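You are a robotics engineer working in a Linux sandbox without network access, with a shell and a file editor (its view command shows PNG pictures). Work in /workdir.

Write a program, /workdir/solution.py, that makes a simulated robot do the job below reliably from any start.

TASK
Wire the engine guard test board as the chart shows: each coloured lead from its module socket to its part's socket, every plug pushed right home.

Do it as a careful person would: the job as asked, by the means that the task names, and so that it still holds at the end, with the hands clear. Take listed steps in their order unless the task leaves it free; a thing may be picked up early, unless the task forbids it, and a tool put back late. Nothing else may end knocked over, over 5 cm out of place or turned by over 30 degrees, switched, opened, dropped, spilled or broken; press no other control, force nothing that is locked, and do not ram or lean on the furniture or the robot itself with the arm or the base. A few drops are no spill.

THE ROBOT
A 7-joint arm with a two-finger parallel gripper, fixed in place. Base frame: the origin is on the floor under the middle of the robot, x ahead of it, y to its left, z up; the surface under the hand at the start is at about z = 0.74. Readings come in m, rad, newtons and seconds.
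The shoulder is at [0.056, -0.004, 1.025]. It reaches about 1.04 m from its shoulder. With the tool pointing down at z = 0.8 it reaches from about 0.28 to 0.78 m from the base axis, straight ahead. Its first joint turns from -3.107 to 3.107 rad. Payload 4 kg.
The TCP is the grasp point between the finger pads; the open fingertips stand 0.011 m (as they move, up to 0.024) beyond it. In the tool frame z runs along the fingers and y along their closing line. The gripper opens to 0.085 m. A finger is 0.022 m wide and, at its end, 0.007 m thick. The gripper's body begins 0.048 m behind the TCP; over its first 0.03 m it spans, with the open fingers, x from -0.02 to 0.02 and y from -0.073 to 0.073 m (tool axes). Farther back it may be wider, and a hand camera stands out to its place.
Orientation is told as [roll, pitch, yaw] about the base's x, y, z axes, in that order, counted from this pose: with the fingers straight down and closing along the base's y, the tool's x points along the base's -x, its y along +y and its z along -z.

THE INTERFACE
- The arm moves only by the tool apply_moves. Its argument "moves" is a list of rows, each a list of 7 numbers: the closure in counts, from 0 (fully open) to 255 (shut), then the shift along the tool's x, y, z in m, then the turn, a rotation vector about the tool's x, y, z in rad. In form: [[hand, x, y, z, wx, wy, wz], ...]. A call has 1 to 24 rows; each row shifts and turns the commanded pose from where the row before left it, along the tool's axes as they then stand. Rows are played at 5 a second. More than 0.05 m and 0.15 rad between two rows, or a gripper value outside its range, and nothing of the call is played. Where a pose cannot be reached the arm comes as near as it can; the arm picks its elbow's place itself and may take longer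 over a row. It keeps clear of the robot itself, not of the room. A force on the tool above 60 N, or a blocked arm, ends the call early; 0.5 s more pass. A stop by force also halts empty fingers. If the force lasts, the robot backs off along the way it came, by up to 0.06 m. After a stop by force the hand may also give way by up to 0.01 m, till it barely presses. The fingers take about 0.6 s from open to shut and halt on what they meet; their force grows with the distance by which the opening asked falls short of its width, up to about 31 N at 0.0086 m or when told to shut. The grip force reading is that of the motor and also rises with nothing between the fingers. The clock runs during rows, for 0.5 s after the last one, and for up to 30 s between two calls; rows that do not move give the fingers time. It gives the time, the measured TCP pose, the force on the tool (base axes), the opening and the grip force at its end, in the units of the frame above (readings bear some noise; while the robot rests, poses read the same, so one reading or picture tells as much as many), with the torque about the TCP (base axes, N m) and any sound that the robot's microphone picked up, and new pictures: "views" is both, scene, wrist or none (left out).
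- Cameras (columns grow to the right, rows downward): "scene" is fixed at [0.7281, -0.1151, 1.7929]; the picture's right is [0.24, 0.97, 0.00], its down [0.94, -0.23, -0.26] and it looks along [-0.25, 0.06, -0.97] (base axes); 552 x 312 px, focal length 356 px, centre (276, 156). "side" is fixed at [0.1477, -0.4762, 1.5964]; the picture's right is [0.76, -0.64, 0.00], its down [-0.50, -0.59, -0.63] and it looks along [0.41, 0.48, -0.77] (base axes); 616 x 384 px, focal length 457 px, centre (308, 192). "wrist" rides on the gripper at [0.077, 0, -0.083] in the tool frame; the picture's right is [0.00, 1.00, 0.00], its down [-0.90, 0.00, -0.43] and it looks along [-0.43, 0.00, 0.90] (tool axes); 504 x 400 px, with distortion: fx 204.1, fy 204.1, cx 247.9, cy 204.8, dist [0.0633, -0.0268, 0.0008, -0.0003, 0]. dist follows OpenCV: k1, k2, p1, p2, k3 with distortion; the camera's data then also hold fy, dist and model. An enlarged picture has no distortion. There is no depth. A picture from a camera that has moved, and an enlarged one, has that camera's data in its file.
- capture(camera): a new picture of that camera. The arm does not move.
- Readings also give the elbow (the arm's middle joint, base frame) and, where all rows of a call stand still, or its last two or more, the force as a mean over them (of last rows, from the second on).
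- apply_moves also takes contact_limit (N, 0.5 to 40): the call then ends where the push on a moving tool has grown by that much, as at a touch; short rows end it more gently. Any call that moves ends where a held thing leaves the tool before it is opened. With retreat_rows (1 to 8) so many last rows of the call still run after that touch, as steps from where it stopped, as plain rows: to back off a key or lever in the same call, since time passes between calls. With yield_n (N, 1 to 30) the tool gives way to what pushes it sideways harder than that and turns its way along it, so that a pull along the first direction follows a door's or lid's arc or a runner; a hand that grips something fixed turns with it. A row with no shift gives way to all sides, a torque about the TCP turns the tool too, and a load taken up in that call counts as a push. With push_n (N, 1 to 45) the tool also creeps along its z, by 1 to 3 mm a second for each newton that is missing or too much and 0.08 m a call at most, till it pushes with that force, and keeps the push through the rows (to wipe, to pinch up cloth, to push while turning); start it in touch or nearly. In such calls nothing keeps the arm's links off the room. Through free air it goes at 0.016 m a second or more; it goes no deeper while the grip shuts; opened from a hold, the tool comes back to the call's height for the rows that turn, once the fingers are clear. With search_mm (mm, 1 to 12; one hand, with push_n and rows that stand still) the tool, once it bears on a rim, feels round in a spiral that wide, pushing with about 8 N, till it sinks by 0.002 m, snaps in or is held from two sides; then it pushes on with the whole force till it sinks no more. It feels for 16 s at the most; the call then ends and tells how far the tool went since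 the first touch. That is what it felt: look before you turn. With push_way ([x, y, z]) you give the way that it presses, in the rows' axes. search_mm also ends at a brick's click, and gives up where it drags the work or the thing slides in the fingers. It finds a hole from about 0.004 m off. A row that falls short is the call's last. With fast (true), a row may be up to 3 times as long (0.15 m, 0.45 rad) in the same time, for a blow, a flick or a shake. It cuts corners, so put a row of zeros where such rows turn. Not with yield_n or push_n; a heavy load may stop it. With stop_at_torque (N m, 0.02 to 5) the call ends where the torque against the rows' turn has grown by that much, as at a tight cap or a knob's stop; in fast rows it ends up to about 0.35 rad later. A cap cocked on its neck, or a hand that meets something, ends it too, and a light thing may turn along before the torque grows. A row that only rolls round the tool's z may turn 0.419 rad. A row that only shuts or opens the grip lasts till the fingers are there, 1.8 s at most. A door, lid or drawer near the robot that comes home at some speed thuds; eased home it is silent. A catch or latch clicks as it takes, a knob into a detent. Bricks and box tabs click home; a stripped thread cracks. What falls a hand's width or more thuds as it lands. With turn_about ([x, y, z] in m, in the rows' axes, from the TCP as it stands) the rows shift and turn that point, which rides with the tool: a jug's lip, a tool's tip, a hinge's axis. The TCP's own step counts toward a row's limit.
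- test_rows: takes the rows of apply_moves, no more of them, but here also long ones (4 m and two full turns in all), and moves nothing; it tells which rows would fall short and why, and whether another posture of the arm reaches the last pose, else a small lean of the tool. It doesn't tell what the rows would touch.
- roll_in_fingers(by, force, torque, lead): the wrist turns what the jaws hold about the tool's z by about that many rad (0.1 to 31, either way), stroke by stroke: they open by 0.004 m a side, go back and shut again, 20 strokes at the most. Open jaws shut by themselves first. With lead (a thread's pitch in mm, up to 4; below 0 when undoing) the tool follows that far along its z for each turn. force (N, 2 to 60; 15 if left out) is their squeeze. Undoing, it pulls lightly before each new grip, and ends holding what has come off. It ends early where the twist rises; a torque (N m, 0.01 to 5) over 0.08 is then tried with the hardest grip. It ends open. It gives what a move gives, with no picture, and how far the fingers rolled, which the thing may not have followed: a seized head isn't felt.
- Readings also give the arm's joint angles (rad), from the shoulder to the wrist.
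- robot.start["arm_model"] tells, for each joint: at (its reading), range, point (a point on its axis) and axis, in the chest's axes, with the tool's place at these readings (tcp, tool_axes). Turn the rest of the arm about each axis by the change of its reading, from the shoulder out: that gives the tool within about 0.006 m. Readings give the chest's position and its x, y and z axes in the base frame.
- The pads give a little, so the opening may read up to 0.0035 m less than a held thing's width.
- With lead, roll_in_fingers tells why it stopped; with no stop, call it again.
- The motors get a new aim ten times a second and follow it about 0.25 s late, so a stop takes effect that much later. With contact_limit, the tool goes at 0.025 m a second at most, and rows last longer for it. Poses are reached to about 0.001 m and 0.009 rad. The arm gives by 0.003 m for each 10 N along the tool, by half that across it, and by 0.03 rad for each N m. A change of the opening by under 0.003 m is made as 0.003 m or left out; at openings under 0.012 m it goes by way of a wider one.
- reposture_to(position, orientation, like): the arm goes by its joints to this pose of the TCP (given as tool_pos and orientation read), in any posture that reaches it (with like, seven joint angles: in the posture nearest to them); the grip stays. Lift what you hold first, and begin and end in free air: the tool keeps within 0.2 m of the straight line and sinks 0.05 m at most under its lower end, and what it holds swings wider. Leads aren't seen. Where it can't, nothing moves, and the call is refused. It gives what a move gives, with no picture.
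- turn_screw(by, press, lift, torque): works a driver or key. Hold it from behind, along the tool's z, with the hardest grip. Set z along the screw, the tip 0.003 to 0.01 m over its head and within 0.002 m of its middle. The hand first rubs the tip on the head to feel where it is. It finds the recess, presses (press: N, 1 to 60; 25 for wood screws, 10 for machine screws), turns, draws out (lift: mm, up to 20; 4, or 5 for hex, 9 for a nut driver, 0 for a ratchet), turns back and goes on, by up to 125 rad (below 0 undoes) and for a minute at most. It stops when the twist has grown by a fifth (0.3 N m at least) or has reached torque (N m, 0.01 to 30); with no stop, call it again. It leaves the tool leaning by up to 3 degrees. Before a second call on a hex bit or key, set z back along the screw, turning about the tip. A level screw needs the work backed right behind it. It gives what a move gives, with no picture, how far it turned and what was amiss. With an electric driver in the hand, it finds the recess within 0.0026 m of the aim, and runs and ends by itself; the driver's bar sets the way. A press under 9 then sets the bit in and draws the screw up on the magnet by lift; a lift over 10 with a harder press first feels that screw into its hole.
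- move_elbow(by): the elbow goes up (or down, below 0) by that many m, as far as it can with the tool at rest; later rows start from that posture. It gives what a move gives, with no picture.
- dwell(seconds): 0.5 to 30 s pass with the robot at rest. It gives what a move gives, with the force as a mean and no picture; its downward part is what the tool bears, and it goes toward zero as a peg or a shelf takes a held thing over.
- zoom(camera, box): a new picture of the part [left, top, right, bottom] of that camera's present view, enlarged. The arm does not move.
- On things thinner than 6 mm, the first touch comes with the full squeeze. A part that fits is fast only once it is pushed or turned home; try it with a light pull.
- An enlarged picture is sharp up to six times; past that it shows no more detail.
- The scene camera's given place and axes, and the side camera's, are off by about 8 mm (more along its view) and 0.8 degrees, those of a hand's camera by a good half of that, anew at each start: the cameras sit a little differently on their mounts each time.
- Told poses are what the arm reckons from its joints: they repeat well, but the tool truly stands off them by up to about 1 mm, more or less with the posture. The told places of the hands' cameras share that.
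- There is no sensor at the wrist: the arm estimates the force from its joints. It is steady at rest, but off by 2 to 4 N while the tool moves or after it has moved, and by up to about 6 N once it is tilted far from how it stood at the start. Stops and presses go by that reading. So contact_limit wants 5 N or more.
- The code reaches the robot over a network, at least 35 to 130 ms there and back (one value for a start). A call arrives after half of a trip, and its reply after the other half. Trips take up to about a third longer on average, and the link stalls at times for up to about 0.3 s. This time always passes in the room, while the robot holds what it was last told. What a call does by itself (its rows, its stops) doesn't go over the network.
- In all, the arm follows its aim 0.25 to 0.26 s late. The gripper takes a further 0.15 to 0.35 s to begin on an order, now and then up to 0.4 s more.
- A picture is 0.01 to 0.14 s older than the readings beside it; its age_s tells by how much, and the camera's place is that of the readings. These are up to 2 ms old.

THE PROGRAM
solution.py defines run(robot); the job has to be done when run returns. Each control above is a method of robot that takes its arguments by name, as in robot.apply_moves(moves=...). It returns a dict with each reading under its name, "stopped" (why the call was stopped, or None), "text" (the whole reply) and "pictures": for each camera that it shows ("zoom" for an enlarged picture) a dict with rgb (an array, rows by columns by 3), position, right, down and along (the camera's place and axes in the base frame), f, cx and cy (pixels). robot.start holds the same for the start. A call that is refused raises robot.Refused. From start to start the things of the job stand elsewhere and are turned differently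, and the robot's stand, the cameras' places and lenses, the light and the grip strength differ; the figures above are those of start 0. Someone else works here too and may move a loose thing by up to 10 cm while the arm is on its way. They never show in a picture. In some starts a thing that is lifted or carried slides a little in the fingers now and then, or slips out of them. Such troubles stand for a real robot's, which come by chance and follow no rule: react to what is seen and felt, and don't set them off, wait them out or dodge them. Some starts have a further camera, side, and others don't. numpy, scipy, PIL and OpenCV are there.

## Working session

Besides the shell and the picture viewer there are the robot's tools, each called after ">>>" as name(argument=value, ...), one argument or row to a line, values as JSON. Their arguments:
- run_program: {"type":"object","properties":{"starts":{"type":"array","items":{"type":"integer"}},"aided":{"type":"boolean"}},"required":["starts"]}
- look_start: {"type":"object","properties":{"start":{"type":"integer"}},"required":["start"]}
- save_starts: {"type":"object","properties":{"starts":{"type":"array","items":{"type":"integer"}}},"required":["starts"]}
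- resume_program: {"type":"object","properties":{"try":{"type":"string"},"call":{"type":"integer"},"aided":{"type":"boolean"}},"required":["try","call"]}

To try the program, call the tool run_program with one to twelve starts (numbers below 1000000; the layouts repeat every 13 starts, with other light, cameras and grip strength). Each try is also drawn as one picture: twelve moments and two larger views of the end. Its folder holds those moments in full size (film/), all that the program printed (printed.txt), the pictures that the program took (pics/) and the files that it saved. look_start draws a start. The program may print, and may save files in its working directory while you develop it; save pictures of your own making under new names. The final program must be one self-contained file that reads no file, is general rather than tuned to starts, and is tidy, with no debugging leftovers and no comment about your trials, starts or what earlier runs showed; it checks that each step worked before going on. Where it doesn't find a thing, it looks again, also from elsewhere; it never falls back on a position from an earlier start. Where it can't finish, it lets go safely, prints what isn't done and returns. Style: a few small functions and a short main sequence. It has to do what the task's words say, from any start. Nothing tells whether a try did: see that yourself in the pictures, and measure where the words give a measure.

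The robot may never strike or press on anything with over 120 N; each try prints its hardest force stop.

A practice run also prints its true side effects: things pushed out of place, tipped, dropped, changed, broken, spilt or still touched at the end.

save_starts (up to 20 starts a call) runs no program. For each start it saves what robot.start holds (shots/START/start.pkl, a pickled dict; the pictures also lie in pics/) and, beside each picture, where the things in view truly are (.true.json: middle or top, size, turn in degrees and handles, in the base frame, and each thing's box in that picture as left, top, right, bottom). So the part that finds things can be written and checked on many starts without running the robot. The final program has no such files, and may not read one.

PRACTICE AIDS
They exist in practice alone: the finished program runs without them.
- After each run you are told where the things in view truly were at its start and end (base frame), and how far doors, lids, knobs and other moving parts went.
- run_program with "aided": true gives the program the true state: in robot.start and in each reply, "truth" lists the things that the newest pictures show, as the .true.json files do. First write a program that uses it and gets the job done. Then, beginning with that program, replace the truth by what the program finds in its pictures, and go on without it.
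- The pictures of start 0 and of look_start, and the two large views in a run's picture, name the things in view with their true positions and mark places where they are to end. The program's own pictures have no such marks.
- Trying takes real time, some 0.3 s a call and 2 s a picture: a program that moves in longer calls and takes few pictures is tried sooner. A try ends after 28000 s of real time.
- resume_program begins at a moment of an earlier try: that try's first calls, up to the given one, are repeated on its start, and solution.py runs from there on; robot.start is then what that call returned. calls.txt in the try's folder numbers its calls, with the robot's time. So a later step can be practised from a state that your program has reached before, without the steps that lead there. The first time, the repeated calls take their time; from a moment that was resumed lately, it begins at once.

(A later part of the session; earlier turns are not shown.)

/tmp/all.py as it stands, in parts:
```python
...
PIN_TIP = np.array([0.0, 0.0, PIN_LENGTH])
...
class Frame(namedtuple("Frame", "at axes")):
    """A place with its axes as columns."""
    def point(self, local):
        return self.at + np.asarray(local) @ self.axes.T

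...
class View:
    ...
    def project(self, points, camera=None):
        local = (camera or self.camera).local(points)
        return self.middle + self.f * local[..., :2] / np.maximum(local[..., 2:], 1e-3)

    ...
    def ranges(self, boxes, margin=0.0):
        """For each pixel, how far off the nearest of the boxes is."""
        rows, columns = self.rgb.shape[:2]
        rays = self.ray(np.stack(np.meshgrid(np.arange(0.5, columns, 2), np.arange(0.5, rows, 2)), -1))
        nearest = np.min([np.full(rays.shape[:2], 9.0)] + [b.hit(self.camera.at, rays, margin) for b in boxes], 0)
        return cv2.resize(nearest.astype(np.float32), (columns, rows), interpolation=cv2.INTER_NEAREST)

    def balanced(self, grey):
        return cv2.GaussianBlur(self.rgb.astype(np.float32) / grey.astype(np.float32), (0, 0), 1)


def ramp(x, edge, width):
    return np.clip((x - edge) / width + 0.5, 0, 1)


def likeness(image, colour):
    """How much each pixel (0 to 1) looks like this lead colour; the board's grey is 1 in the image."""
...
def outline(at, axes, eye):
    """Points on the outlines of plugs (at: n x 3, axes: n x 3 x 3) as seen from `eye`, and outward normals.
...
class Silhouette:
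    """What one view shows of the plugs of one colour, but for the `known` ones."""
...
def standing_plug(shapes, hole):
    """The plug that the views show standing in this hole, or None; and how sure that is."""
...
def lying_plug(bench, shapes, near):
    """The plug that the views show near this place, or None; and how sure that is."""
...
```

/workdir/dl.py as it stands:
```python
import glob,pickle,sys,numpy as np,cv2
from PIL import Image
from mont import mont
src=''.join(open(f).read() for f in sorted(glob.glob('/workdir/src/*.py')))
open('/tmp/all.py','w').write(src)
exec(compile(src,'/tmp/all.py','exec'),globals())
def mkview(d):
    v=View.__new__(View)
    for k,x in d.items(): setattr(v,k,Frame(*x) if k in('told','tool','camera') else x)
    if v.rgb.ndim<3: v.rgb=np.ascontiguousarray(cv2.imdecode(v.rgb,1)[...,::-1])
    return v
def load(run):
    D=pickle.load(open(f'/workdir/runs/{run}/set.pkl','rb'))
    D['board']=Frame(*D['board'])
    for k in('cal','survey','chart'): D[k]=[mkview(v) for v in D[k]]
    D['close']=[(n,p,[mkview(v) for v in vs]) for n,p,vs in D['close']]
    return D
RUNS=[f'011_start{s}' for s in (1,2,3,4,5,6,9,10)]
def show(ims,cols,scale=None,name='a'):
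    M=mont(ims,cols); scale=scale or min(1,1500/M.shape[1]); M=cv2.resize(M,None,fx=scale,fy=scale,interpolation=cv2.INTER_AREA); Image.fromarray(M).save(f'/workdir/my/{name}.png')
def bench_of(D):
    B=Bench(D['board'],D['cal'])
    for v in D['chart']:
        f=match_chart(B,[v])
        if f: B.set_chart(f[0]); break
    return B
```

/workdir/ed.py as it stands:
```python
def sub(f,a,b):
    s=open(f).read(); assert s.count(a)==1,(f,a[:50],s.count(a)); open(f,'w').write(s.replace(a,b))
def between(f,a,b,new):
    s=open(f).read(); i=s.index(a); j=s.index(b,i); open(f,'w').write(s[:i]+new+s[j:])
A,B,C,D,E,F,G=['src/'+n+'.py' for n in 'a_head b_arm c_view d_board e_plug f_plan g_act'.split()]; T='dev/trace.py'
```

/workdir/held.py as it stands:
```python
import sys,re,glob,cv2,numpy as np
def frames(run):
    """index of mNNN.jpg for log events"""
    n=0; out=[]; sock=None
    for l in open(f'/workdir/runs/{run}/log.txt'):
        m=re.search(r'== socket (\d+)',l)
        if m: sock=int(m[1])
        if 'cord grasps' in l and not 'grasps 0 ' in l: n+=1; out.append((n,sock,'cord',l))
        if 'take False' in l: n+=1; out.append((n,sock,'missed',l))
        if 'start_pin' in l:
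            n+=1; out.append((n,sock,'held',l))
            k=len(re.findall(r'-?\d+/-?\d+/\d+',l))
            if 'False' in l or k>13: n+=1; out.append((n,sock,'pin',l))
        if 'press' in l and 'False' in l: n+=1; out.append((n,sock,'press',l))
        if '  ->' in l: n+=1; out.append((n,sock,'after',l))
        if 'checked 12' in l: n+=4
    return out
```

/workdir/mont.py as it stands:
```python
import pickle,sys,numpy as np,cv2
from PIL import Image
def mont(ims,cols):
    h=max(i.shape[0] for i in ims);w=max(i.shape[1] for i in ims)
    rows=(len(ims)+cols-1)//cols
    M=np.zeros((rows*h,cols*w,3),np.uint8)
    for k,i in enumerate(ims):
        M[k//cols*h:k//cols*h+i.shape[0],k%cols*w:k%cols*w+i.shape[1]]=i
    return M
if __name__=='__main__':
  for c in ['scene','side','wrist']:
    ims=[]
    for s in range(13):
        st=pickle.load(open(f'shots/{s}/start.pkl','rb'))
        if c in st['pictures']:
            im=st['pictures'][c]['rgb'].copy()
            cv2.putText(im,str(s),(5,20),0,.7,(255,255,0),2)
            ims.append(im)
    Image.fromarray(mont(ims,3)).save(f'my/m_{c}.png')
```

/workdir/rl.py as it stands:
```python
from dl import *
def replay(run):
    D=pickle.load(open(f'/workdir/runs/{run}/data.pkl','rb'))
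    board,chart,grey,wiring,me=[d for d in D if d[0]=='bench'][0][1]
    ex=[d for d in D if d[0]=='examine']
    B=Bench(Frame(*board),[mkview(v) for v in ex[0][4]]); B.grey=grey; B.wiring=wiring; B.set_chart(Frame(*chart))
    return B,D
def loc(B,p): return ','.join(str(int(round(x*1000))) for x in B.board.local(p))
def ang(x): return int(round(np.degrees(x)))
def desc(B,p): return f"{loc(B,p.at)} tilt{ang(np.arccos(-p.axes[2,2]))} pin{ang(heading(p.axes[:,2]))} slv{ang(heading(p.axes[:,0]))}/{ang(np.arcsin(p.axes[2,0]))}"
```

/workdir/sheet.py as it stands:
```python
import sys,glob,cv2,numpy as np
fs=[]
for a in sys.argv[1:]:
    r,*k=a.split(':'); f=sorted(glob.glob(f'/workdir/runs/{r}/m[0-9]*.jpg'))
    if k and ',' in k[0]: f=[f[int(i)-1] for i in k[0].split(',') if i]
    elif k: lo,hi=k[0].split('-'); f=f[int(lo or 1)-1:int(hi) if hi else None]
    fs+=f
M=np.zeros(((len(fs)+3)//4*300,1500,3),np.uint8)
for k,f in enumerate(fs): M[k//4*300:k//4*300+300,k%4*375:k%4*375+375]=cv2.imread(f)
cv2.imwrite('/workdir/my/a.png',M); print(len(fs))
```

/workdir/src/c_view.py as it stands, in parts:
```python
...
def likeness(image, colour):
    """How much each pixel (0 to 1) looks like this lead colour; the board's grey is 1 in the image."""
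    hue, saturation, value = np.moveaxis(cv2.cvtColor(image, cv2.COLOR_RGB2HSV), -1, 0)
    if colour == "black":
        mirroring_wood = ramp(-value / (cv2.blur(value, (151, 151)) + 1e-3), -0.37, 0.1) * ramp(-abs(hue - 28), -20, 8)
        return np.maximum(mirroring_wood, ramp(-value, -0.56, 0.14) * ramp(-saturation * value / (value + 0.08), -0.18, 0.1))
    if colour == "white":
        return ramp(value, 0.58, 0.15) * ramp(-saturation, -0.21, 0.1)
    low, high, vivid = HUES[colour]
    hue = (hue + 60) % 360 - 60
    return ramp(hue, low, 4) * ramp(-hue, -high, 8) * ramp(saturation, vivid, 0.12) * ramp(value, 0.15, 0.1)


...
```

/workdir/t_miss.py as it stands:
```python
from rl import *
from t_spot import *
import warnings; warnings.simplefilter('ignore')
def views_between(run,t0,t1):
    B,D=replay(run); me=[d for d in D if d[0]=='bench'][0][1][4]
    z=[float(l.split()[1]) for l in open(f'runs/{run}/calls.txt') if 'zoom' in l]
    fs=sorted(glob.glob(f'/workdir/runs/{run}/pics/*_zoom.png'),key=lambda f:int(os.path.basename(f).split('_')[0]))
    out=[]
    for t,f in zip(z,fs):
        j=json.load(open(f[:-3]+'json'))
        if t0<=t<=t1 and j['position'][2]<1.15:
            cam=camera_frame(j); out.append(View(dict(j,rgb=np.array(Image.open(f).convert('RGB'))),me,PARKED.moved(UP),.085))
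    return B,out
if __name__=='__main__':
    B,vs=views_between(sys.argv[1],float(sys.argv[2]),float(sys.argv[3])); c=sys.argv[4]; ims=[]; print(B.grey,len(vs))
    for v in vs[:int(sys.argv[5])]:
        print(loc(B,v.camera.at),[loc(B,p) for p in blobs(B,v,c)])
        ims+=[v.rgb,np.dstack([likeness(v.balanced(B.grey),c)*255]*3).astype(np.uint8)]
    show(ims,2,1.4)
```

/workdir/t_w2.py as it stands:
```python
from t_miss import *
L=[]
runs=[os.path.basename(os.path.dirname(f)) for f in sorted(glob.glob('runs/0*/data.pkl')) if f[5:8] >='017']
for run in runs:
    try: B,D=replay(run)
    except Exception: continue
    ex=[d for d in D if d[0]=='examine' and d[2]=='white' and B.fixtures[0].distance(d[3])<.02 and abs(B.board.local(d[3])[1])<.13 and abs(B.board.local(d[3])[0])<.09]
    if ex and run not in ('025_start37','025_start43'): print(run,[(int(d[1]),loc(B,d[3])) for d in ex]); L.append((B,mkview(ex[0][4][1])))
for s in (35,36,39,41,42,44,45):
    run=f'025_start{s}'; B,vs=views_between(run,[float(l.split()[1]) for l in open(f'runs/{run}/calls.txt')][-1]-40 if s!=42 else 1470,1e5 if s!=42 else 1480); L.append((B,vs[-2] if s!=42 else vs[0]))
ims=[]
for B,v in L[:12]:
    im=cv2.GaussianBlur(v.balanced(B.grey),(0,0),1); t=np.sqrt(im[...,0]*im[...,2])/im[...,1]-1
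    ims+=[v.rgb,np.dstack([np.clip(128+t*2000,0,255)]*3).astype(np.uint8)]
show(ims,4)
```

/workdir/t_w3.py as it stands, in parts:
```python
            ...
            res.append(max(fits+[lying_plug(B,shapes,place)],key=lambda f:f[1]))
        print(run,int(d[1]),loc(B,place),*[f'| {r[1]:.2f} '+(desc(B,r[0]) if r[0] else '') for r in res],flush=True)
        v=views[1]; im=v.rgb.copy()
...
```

View /workdir/my/a.png

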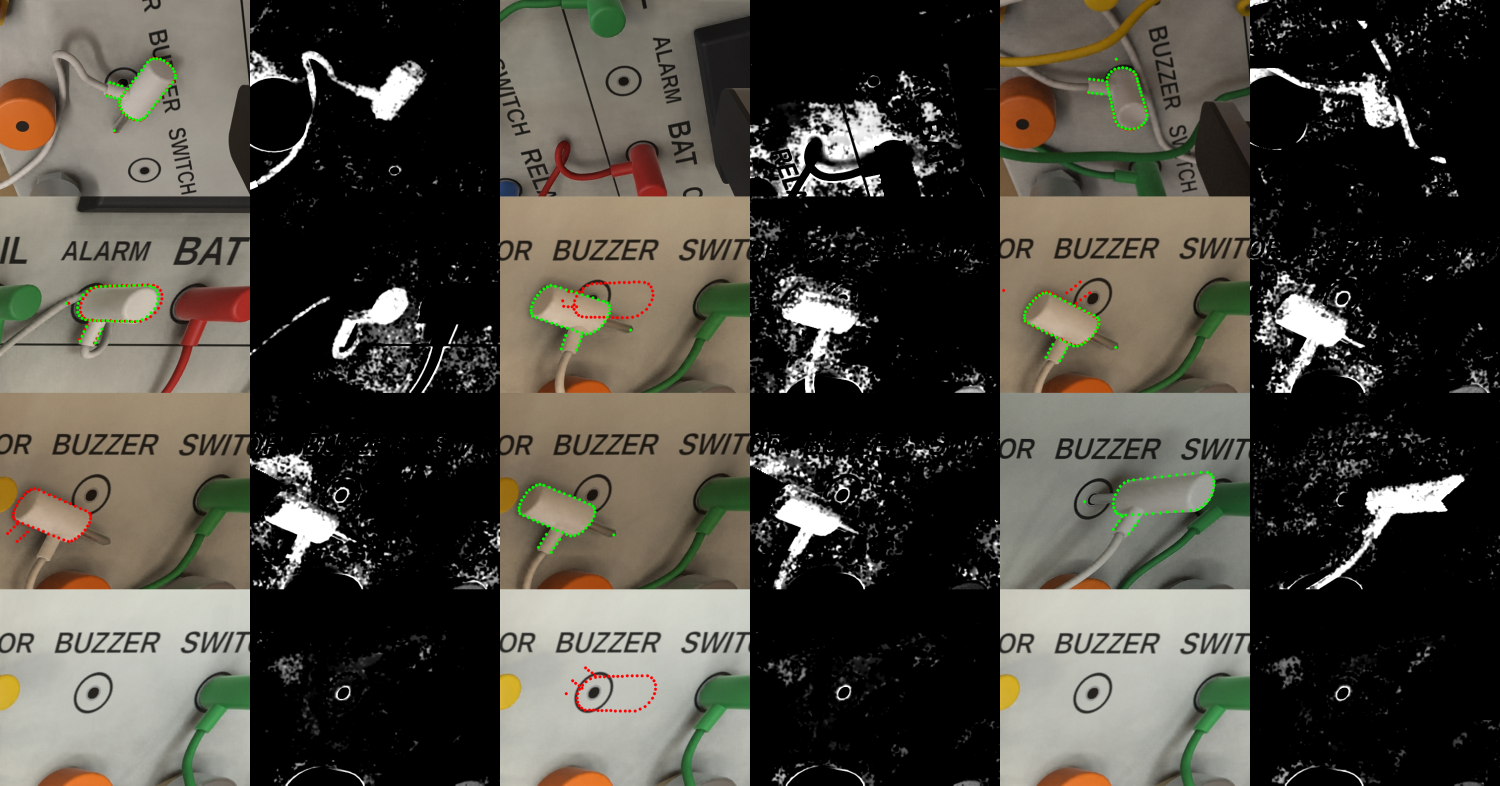

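```bash
cd /workdir && export OMP_NUM_THREADS=1 && time python t_w3.py off | cut -c1-170
```

```text
018_start17 110 80,-209,-19 | 0.62 60,-202,-20 tilt97 pin161 slv71/-3 | 0.62 60,-202,-20 tilt97 pin161 slv71/-3
018_start17 359 111,-187,-21 | 0.00  | 0.00 
018_start17 373 124,-10,-20 | 0.00  | 0.00 
018_start17 386 120,-36,-20 | 0.00  | 0.00 
018_start17 398 115,-63,-20 | 0.00  | 0.00 
019_start23 234 63,-232,9 | 0.87 63,-232,-5 tilt0 pin-28 slv-90/0 | 0.87 63,-232,-5 tilt0 pin-28 slv-90/0
019_start24 321 105,-232,9 | 0.77 105,-232,-6 tilt0 pin-7 slv-98/0 | 0.77 105,-232,-6 tilt0 pin-7 slv-98/0
019_start24 333 35,-196,-19 | 0.62 56,-196,-19 tilt101 pin0 slv-96/28 | 0.61 56,-196,-19 tilt101 pin0 slv-96/28
019_start25 230 63,-232,9 | 0.91 63,-232,-5 tilt0 pin-154 slv-89/0 | 0.91 63,-232,-5 tilt0 pin-154 slv-89/0
019_start25 241 105,-232,9 | 0.89 105,-232,-5 tilt0 pin-79 slv-90/0 | 0.89 105,-232,-5 tilt0 pin-79 slv-90/0
019_start25 295 105,-232,9 | 0.72 105,-232,-4 tilt0 pin177 slv-88/0 | 0.72 105,-232,-4 tilt0 pin177 slv-88/0
019_start25 306 82,-240,6 | 0.68 76,-237,1 tilt68 pin163 slv-103/-9 | 0.68 76,-237,1 tilt68 pin163 slv-103/-9
019_start26 448 63,-232,9 | 0.85 63,-232,-6 tilt0 pin-46 slv-90/0 | 0.85 63,-232,-6 tilt0 pin-46 slv-90/0
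019_start27 466 63,-232,9 | 0.86 63,-232,-5 tilt0 pin-116 slv-89/0 | 0.86 63,-232,-5 tilt0 pin-116 slv-89/0
019_start27 479 105,-232,9 | 0.85 105,-232,-5 tilt0 pin-87 slv-90/0 | 0.85 105,-232,-5 tilt0 pin-87 slv-90/0
019_start27 552 63,-232,9 | 0.67 63,-232,-6 tilt0 pin-51 slv-99/0 | 0.67 63,-232,-6 tilt0 pin-51 slv-99/0
019_start28 432 63,-232,9 | 0.70 63,-232,-6 tilt0 pin-123 slv-89/0 | 0.70 63,-232,-6 tilt0 pin-123 slv-89/0
019_start29 259 63,-232,9 | 0.92 63,-232,-5 tilt0 pin-23 slv-91/0 | 0.92 63,-232,-5 tilt0 pin-23 slv-91/0
019_start30 113 80,-209,-19 | 0.58 60,-202,-20 tilt97 pin160 slv71/-3 | 0.58 60,-202,-20 tilt97 pin160 slv71/-3
019_start31 219 63,-232,9 | 0.96 63,-232,-5 tilt0 pin67 slv-90/0 | 0.96 63,-232,-5 tilt0 pin67 slv-90/0
019_start31 1762 -169,101,-20 | 0.82 -173,91,-23 tilt91 pin-109 slv-18/32 | 0.82 -173,91,-23 tilt91 pin-109 slv-18/32
019_start31 2929 -185,-26,-20 | 0.80 -193,-29,-24 tilt90 pin-170 slv100/3 | 0.80 -193,-29,-24 tilt90 pin-170 slv100/3
019_start31 3053 -111,140,39 | 0.00  | 0.00 
019_start32 364 86,-208,-19 | 0.69 67,-208,-23 tilt91 pin179 slv89/10 | 0.69 67,-208,-23 tilt91 pin179 slv89/10
019_start33 233 63,-232,9 | 0.77 63,-232,-5 tilt0 pin-177 slv-90/0 | 0.78 63,-232,-5 tilt0 pin-176 slv-90/0
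019_start34 214 133,-183,-20 | 0.76 140,-177,-24 tilt90 pin28 slv-62/-5 | 0.76 140,-177,-24 tilt90 pin28 slv-62/-5
019_start34 223 64,-210,-19 | 0.61 43,-209,-23 tilt90 pin180 slv90/35 | 0.61 43,-209,-23 tilt90 pin180 slv90/35
019_start34 271 143,-184,-19 | 0.69 150,-179,-24 tilt91 pin31 slv-59/-11 | 0.69 150,-179,-24 tilt91 pin31 slv-59/-11
019_start34 281 64,-210,-19 | 0.62 44,-209,-23 tilt90 pin180 slv90/37 | 0.62 44,-209,-23 tilt90 pin180 slv90/37
025_start35 462 60,-210,-19 | 0.54 41,-198,-19 tilt100 pin153 slv65/-10 | 0.55 41,-198,-19 tilt100 pin153 slv65/-10
025_start35 2065 -111,140,39 | 0.00  | 0.00 
025_start36 215 63,-232,9 | 0.87 63,-232,-5 tilt0 pin-130 slv-89/0 | 0.87 63,-232,-5 tilt0 pin-130 slv-89/0
025_start36 1670 -109,140,39 | 0.00  | 0.00 
025_start38 223 63,-232,9 | 0.98 63,-232,-5 tilt0 pin-113 slv-90/0 | 0.98 63,-232,-5 tilt0 pin-113 slv-90/0
025_start38 233 105,-232,9 | 0.90 105,-232,-5 tilt0 pin-143 slv-89/0 | 0.90 105,-232,-5 tilt0 pin-143 slv-89/0
025_start38 301 105,-232,9 | 0.88 105,-232,-5 tilt0 pin51 slv-134/0 | 0.88 105,-232,-5 tilt0 pin51 slv-134/0
025_start38 506 -110,140,39 | 0.00  | 0.00 
025_start38 604 -110,140,40 | 0.00  | 0.00 
025_start38 1270 -109,141,39 | 0.00  | 0.00 
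025_start38 1363 -110,140,39 | 0.00  | 0.00 
025_start39 249 63,-232,9 | 0.81 63,-232,-5 tilt0 pin-96 slv-89/0 | 0.81 63,-232,-5 tilt0 pin-97 slv-89/0
025_start40 325 63,-232,9 | 0.82 63,-232,-5 tilt0 pin-164 slv-89/0 | 0.82 63,-232,-5 tilt0 pin-164 slv-89/0
025_start40 339 105,-232,9 | 0.81 105,-232,-5 tilt0 pin-143 slv-89/0 | 0.81 105,-232,-5 tilt0 pin-143 slv-89/0
025_start40 416 63,-232,9 | 0.53 64,-231,-5 tilt7 pin-111 slv174/2 | 0.47 61,-229,-4 tilt8 pin-172 slv179/8
025_start40 438 -167,-168,-19 | 0.67 -162,-163,-24 tilt89 pin42 slv-47/29 | 0.67 -162,-163,-24 tilt89 pin42 slv-47/29
025_start40 630 -111,140,39 | 0.00  | 0.00 
025_start40 670 -123,136,40 | 0.00  | 0.00 
025_start41 464 63,-232,9 | 0.80 63,-232,-5 tilt0 pin-146 slv-89/0 | 0.80 63,-232,-5 tilt0 pin-146 slv-89/0
025_start42 220 63,-232,9 | 0.79 63,-232,-5 tilt0 pin27 slv-91/0 | 0.79 63,-232,-5 tilt0 pin27 slv-91/0
025_start44 238 63,-232,9 | 0.90 63,-232,-5 tilt0 pin-13 slv-90/0 | 0.90 63,-232,-5 tilt0 pin-13 slv-90/0
025_start45 323 86,-207,-19 | 0.70 67,-208,-23 tilt91 pin179 slv89/11 | 0.70 67,-208,-23 tilt91 pin179 slv89/11
025_start45 2321 -99,141,39 | 0.00  | 0.00 
025_start46 212 63,-232,9 | 0.81 63,-232,-5 tilt0 pin-65 slv-90/0 | 0.81 63,-232,-5 tilt0 pin-65 slv-90/0
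025_start46 232 -122,137,40 | 0.00  | 0.00 
025_start46 250 -109,140,40 | 0.00  | 0.00 
025_start46 1199 -166,177,-21 | 0.33 -171,182,5 tilt143 pin83 slv110/-34 | 0.33 -170,166,-7 tilt141 pin-25 slv92/20
025_start46 1216 -181,175,-21 | 0.00  | 0.37 -170,171,-7 tilt138 pin34 slv135/10
real	2m7.079s
user	1m52.575s
sys	0m3.503s
```

```bash
cd /workdir && export OMP_NUM_THREADS=1 && python - <<'E'
from held import frames
f=frames('025_start38'); print([(n,s,k) for n,s,k,l in f if s==2])
E
python sheet.py 025_start38:29-40
```

```text
[(26, 2, 'missed'), (27, 2, 'after'), (28, 2, 'missed'), (29, 2, 'after'), (30, 2, 'missed'), (31, 2, 'after'), (32, 2, 'cord'), (33, 2, 'after'), (34, 2, 'held'), (35, 2, 'after')]
12
```

View /workdir/my/a.png

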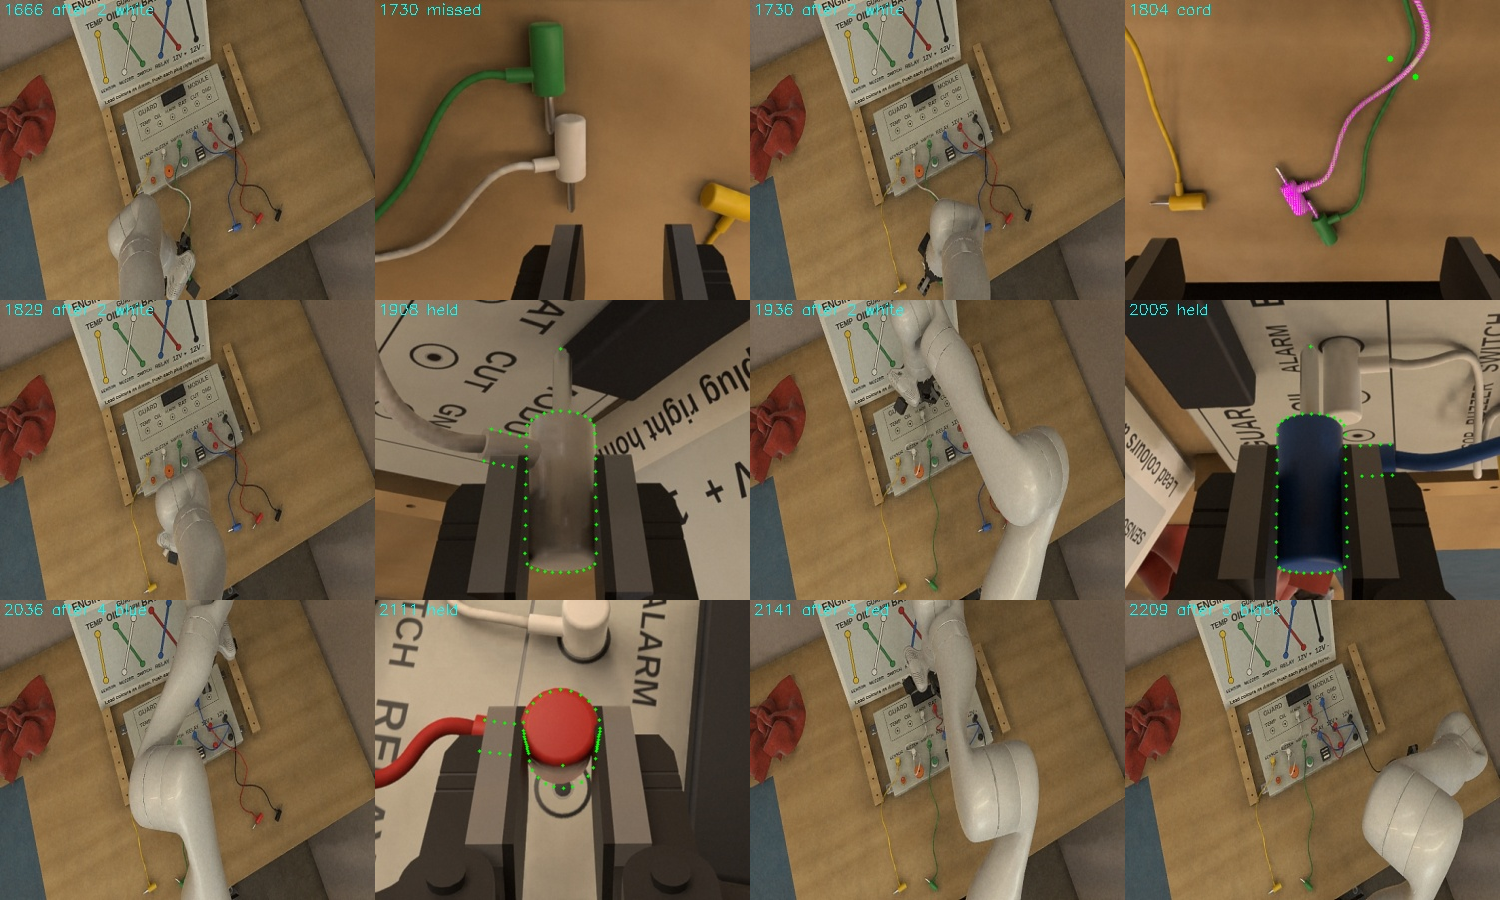

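```bash
cd /workdir && export OMP_NUM_THREADS=1 && cat > t_ex.py <<'E'
from rl import *
import warnings; warnings.simplefilter('ignore')
ims=[]
for a in sys.argv[1:]:
    run,t=a.split(':'); B,D=replay(run)
    d=min((d for d in D if d[0]=='examine'),key=lambda d:abs(d[1]-float(t)))
    views=[mkview(v) for v in d[4]]; known=[Frame(*k) for k in d[5]]; place=d[3]
    shapes=[Silhouette(B,v,d[2],known) for v in views]
    res=[lying_plug(B,shapes,place)]+[standing_plug(shapes,h) for h in B.holes if np.linalg.norm((h-place)[:2])<.025]
    print(run,int(d[1]),d[2],loc(B,place),*[f'| {r[1]:.2f} '+(desc(B,r[0]) if r[0] else '') for r in res],flush=True)
    for v in (views*2)[:4]:
        im=v.rgb.copy()
        for r,c in zip(res,((255,0,0),(0,255,0),(0,0,255))):
            if r[0]:
                for q in v.project(np.r_[outline(r[0].at[None],r[0].axes[None],v.camera.at)[0][0],r[0].point([PIN_TIP])]): cv2.circle(im,(int(q[0]),int(q[1])),2,c,-1)
        ims+=[im]
show(ims,4)
E
python t_ex.py 025_start38:301 025_start40:416 025_start45:965 025_start46:1199; sed -n '/socket 10 red/,/HOME/p' runs/025_start45/log.txt | cut -c1-200
```

```text
025_start38 301 white 105,-232,9 | 0.63 105,-232,-5 tilt0 pin-11 slv-134/0 | 0.88 105,-232,-5 tilt0 pin51 slv-134/0
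025_start40 416 white 63,-232,9 | 0.47 61,-229,-4 tilt8 pin-172 slv179/8 | 0.00 
025_start45 971 red 20,-205,-19 | 0.78 10,-205,-24 tilt90 pin172 slv82/-6
025_start46 1199 white -166,177,-21 | 0.33 -170,166,-7 tilt141 pin-25 slv92/20
[941] == socket 10 red call 558
[958]   examine red -21,-232,9 4 -21,-232,-5 tilt0 pin13 slv-99/0 standing
[971]   examine red 20,-205,-19 4 10,-205,-24 tilt89 pin172 slv82/-6
[977]   plan insert  cost-16 at -22,-231,32 lean0 spin-47 slant0 open0.03 sleeve-157
[1000]   take True 0.0137 
[1022]   carry True 0.0137 -59,-82,102
[1067]   start_pin True 25/-1/1 18/9/4 26/-1/2 18/8/3 26/0/1 18/8/2 18/12/2 25/-3/1 18/6/2 25/-1/2 18/8/3 18/13/3 25/-1/1 18/7/4 18/13/5 25/0/2 14/1/2 14/4/2 14/9/4 14/13/4 14/18/5 14/18/5 14/18/5 14/
[1080]   press 10 False 20.0/0/1 13.0/27/5
[1080]   -> not yet
[1088] == socket 10 red call 651
[1102]   examine red -60,-84,14 4 -60,-87,12 tilt11 pin94 slv-164/-2 standing
[1133]   examine red -294,-152,-20 4 -290,-160,-24 tilt89 pin-60 slv-149/29
[1139]   plan insert  cost-15 at -60,-93,49 lean11 spin-86 slant0 open0.03 sleeve-157
[1164]   take True 0.0131 
[1186]   carry True 0.0131 -60,-83,102
[1197]   start_pin True 25/0/1 14/0/2 13/3/2 12/5/3 8/4/3 6/5/2 6/9/5 6/1/2
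[1207]    !  ['heard: snap'] F [-1.9, 2.1, 11.5] w 0.0
[1214]   press 10 True 19.3/0/0 4.6/15/3 0.4/11/3 -0.3/14/3 -0.3/18/5 -0.3/23/5
[1214]   -> HOME
```

View /workdir/my/a.png

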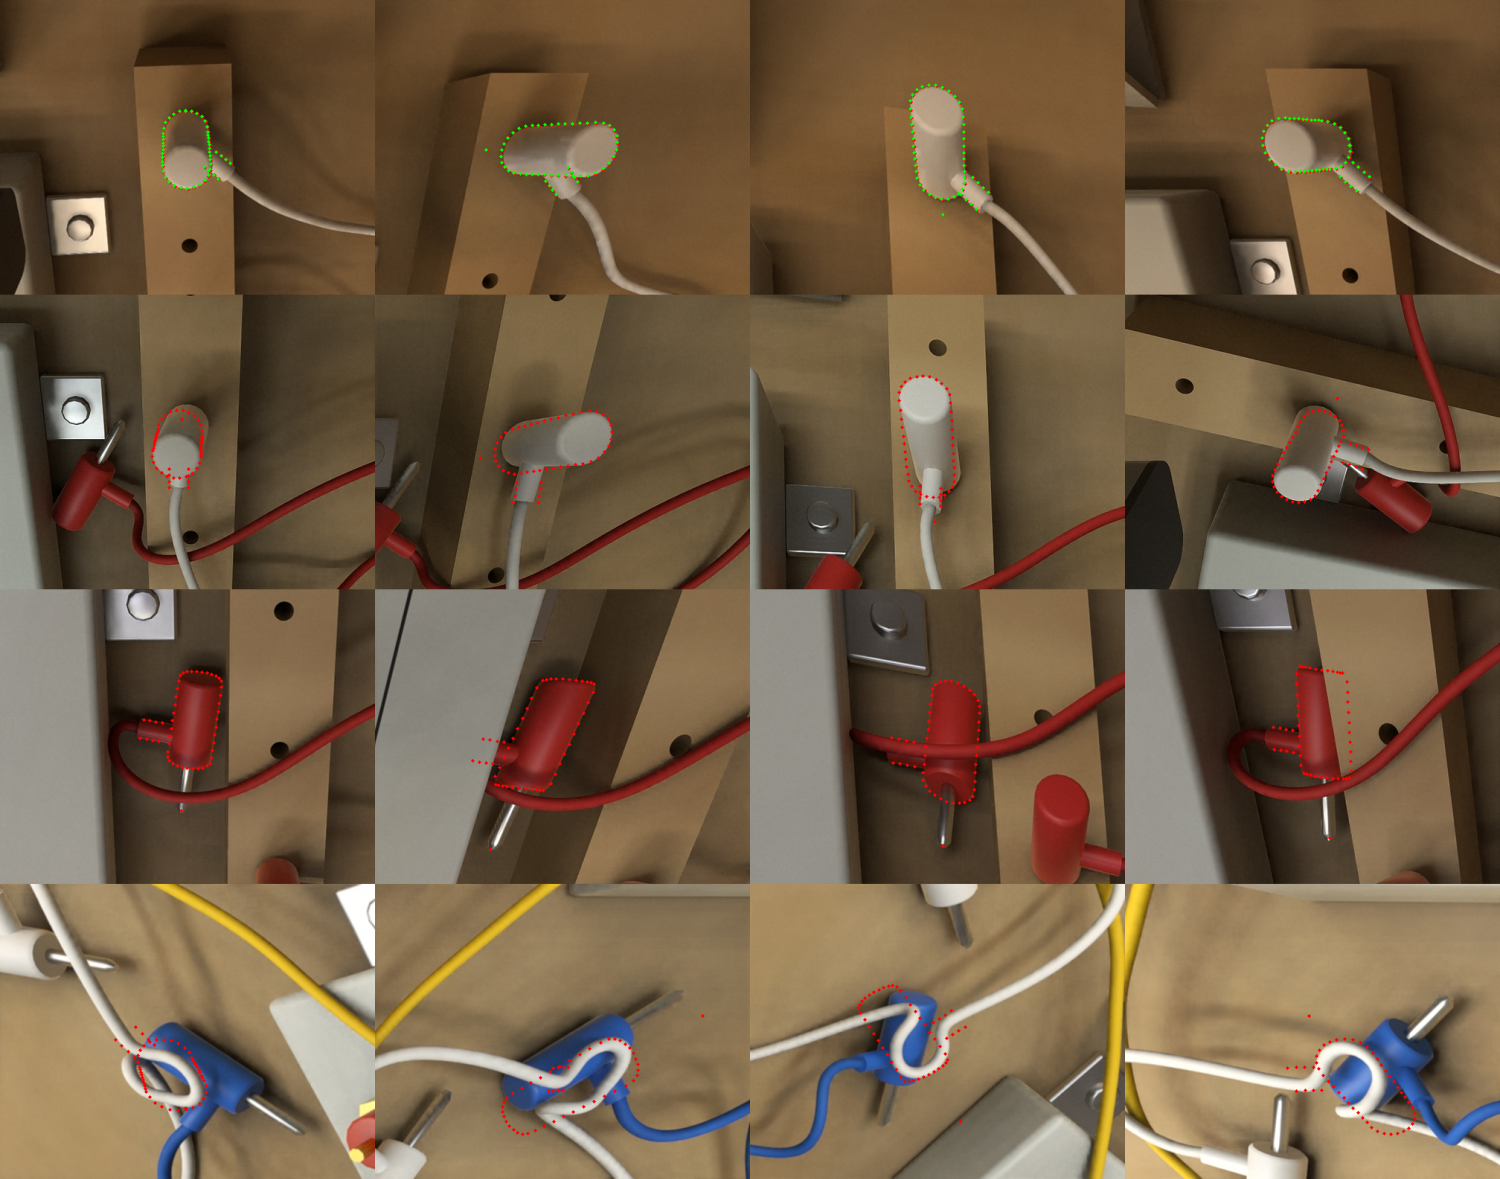

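```bash
cd /workdir && export OMP_NUM_THREADS=1 && cat > t_w4.py <<'E'
from rl import *
import dl,warnings; warnings.simplefilter('ignore')
old=dl.likeness
def mk(v0,s0,w=.1):
    def f(image,c):
        hue, saturation, value = np.moveaxis(cv2.cvtColor(image, cv2.COLOR_RGB2HSV), -1, 0)
        return ramp(value, v0, 0.15) * ramp(-saturation, -s0, w)
    return f
ims=[]
for a in sys.argv[1:]:
    run,t=a.split(':'); B,D=replay(run)
    d=min((d for d in D if d[0]=='examine'),key=lambda d:abs(d[1]-float(t)))
    views=[mkview(v) for v in d[4]]; known=[Frame(*k) for k in d[5]]; place=d[3]; M=[]
    for p in((.58,.21),(.5,.25),(.45,.27,.08)):
        dl.likeness=mk(*p)
        shapes=[Silhouette(B,v,d[2],known) for v in views]; M.append([s.mask for s in shapes])
        res=[lying_plug(B,shapes,place)]+[standing_plug(shapes,h) for h in B.holes if np.linalg.norm((h-place)[:2])<.025]
        print(run,int(d[1]),p,loc(B,place),*[f'| {r[1]:.2f} '+(desc(B,r[0]) if r[0] else '') for r in res],flush=True)
    ims+=[(np.dstack(m)*255).astype(np.uint8) for m in zip(*M)]
show(ims,4,.45)
E
python t_w4.py 025_start40:416 025_start35:462 019_start27:552 019_start30:113 019_start34:223 019_start28:432
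```

```text
025_start40 416 (0.58, 0.21) 63,-232,9 | 0.47 61,-229,-4 tilt8 pin-172 slv179/8 | 0.00 
025_start40 416 (0.5, 0.25) 63,-232,9 | 0.59 63,-231,-5 tilt7 pin-111 slv174/2 | 0.00 
025_start40 416 (0.45, 0.27, 0.08) 63,-232,9 | 0.61 63,-231,-5 tilt7 pin-112 slv174/2 | 0.00 
025_start35 462 (0.58, 0.21) 60,-210,-19 | 0.55 41,-198,-19 tilt100 pin153 slv65/-10 | 0.00 
025_start35 462 (0.5, 0.25) 60,-210,-19 | 0.53 41,-198,-19 tilt100 pin153 slv65/-11 | 0.00 
025_start35 462 (0.45, 0.27, 0.08) 60,-210,-19 | 0.56 41,-198,-19 tilt100 pin153 slv64/-11 | 0.00 
019_start27 552 (0.58, 0.21) 63,-232,9 | 0.58 62,-232,-6 tilt1 pin-59 slv-98/1 | 0.67 63,-232,-6 tilt0 pin-51 slv-99/0
019_start27 552 (0.5, 0.25) 63,-232,9 | 0.66 62,-232,-5 tilt1 pin-51 slv-98/1 | 0.76 63,-232,-6 tilt0 pin-51 slv-100/0
019_start27 552 (0.45, 0.27, 0.08) 63,-232,9 | 0.69 62,-232,-5 tilt1 pin-51 slv-98/0 | 0.78 63,-232,-6 tilt0 pin-49 slv-99/0
019_start30 113 (0.58, 0.21) 80,-209,-19 | 0.58 60,-202,-20 tilt97 pin160 slv71/-3
019_start30 113 (0.5, 0.25) 80,-209,-19 | 0.57 60,-202,-20 tilt97 pin160 slv71/-3
019_start30 113 (0.45, 0.27, 0.08) 80,-209,-19 | 0.60 60,-202,-20 tilt98 pin160 slv71/-3
019_start34 223 (0.58, 0.21) 64,-210,-19 | 0.61 43,-209,-23 tilt90 pin180 slv90/35 | 0.00 
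019_start34 223 (0.5, 0.25) 64,-210,-19 | 0.63 43,-209,-23 tilt90 pin180 slv90/35 | 0.00 
019_start34 223 (0.45, 0.27, 0.08) 64,-210,-19 | 0.61 44,-209,-23 tilt89 pin-180 slv91/35 | 0.00 
019_start28 432 (0.58, 0.21) 63,-232,9 | 0.48 63,-231,-6 tilt1 pin73 slv-90/-1 | 0.70 63,-232,-6 tilt0 pin-123 slv-89/0
019_start28 432 (0.5, 0.25) 63,-232,9 | 0.52 63,-231,-6 tilt1 pin70 slv-90/-1 | 0.74 63,-232,-6 tilt0 pin-125 slv-89/0
019_start28 432 (0.45, 0.27, 0.08) 63,-232,9 | 0.53 63,-232,-6 tilt0 pin-63 slv-90/0 | 0.75 63,-232,-6 tilt0 pin-128 slv-89/0
```

View /workdir/my/a.png

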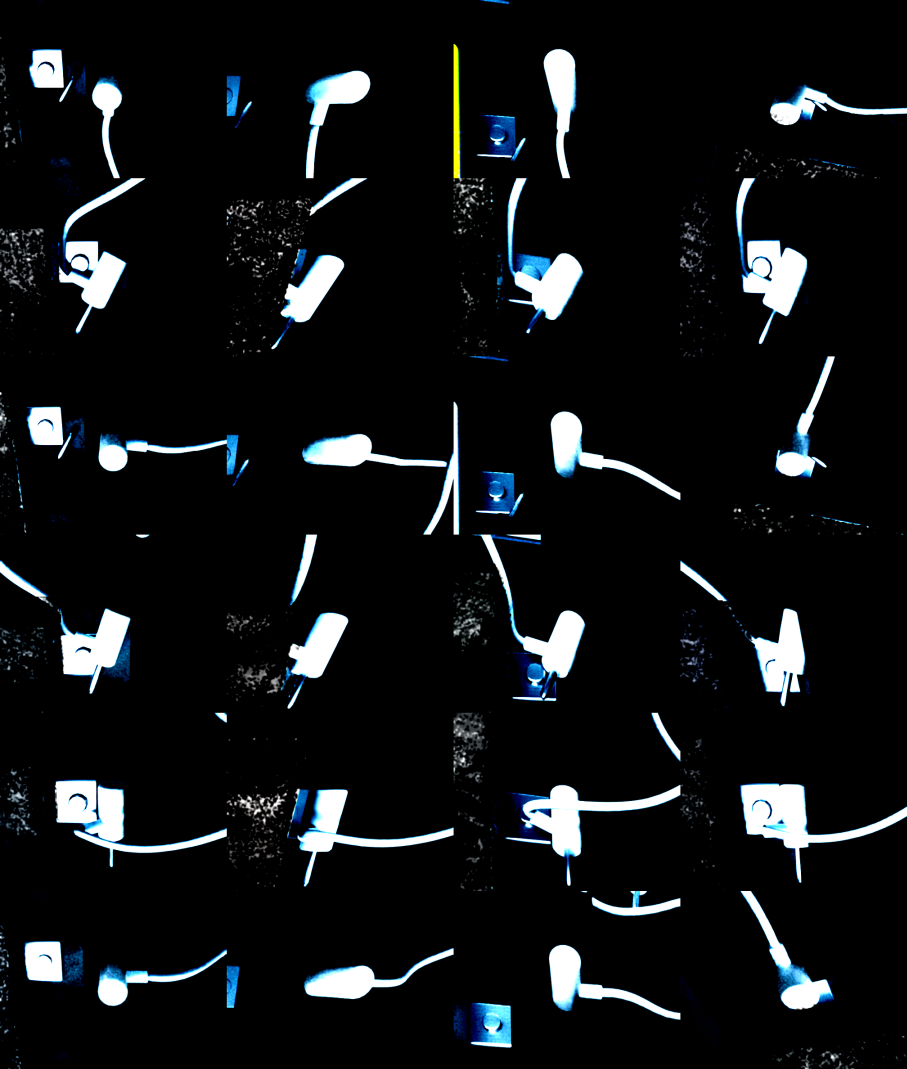

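```bash
cd /workdir && export OMP_NUM_THREADS=1 && python - <<'E'
from ed import *
sub(C,"ramp(value, 0.58, 0.15) * ramp(-saturation, -0.21, 0.1)","ramp(value, 0.53, 0.15) * ramp(-saturation, -0.235, 0.1)")
s=open('t_w2.py').read()
s=s[:s.index('ims=[]')].replace("print(run,[(int(d[1]),loc(B,d[3])) for d in ex]); ","")+'''ims=[]
for B,v in L[:12]:
    im=cv2.GaussianBlur(v.balanced(B.grey),(0,0),1.5); pale=(likeness(im,'white')>0)&(v.ranges(B.fixtures[:1])<1)
    r,b=[im[...,k]/im[...,1] for k in(0,2)]; r-=np.median(r[pale]); b-=np.median(b[pale])
    g=lambda t:np.dstack([np.clip(128+t*2500,0,255)*pale]*3).astype(np.uint8)
    ims+=[v.rgb,g(r),g(b)]
show(ims,6)
'''
open('t_w5.py','w').write(s)
E
python t_w5.py
```

```text
(no output)
```

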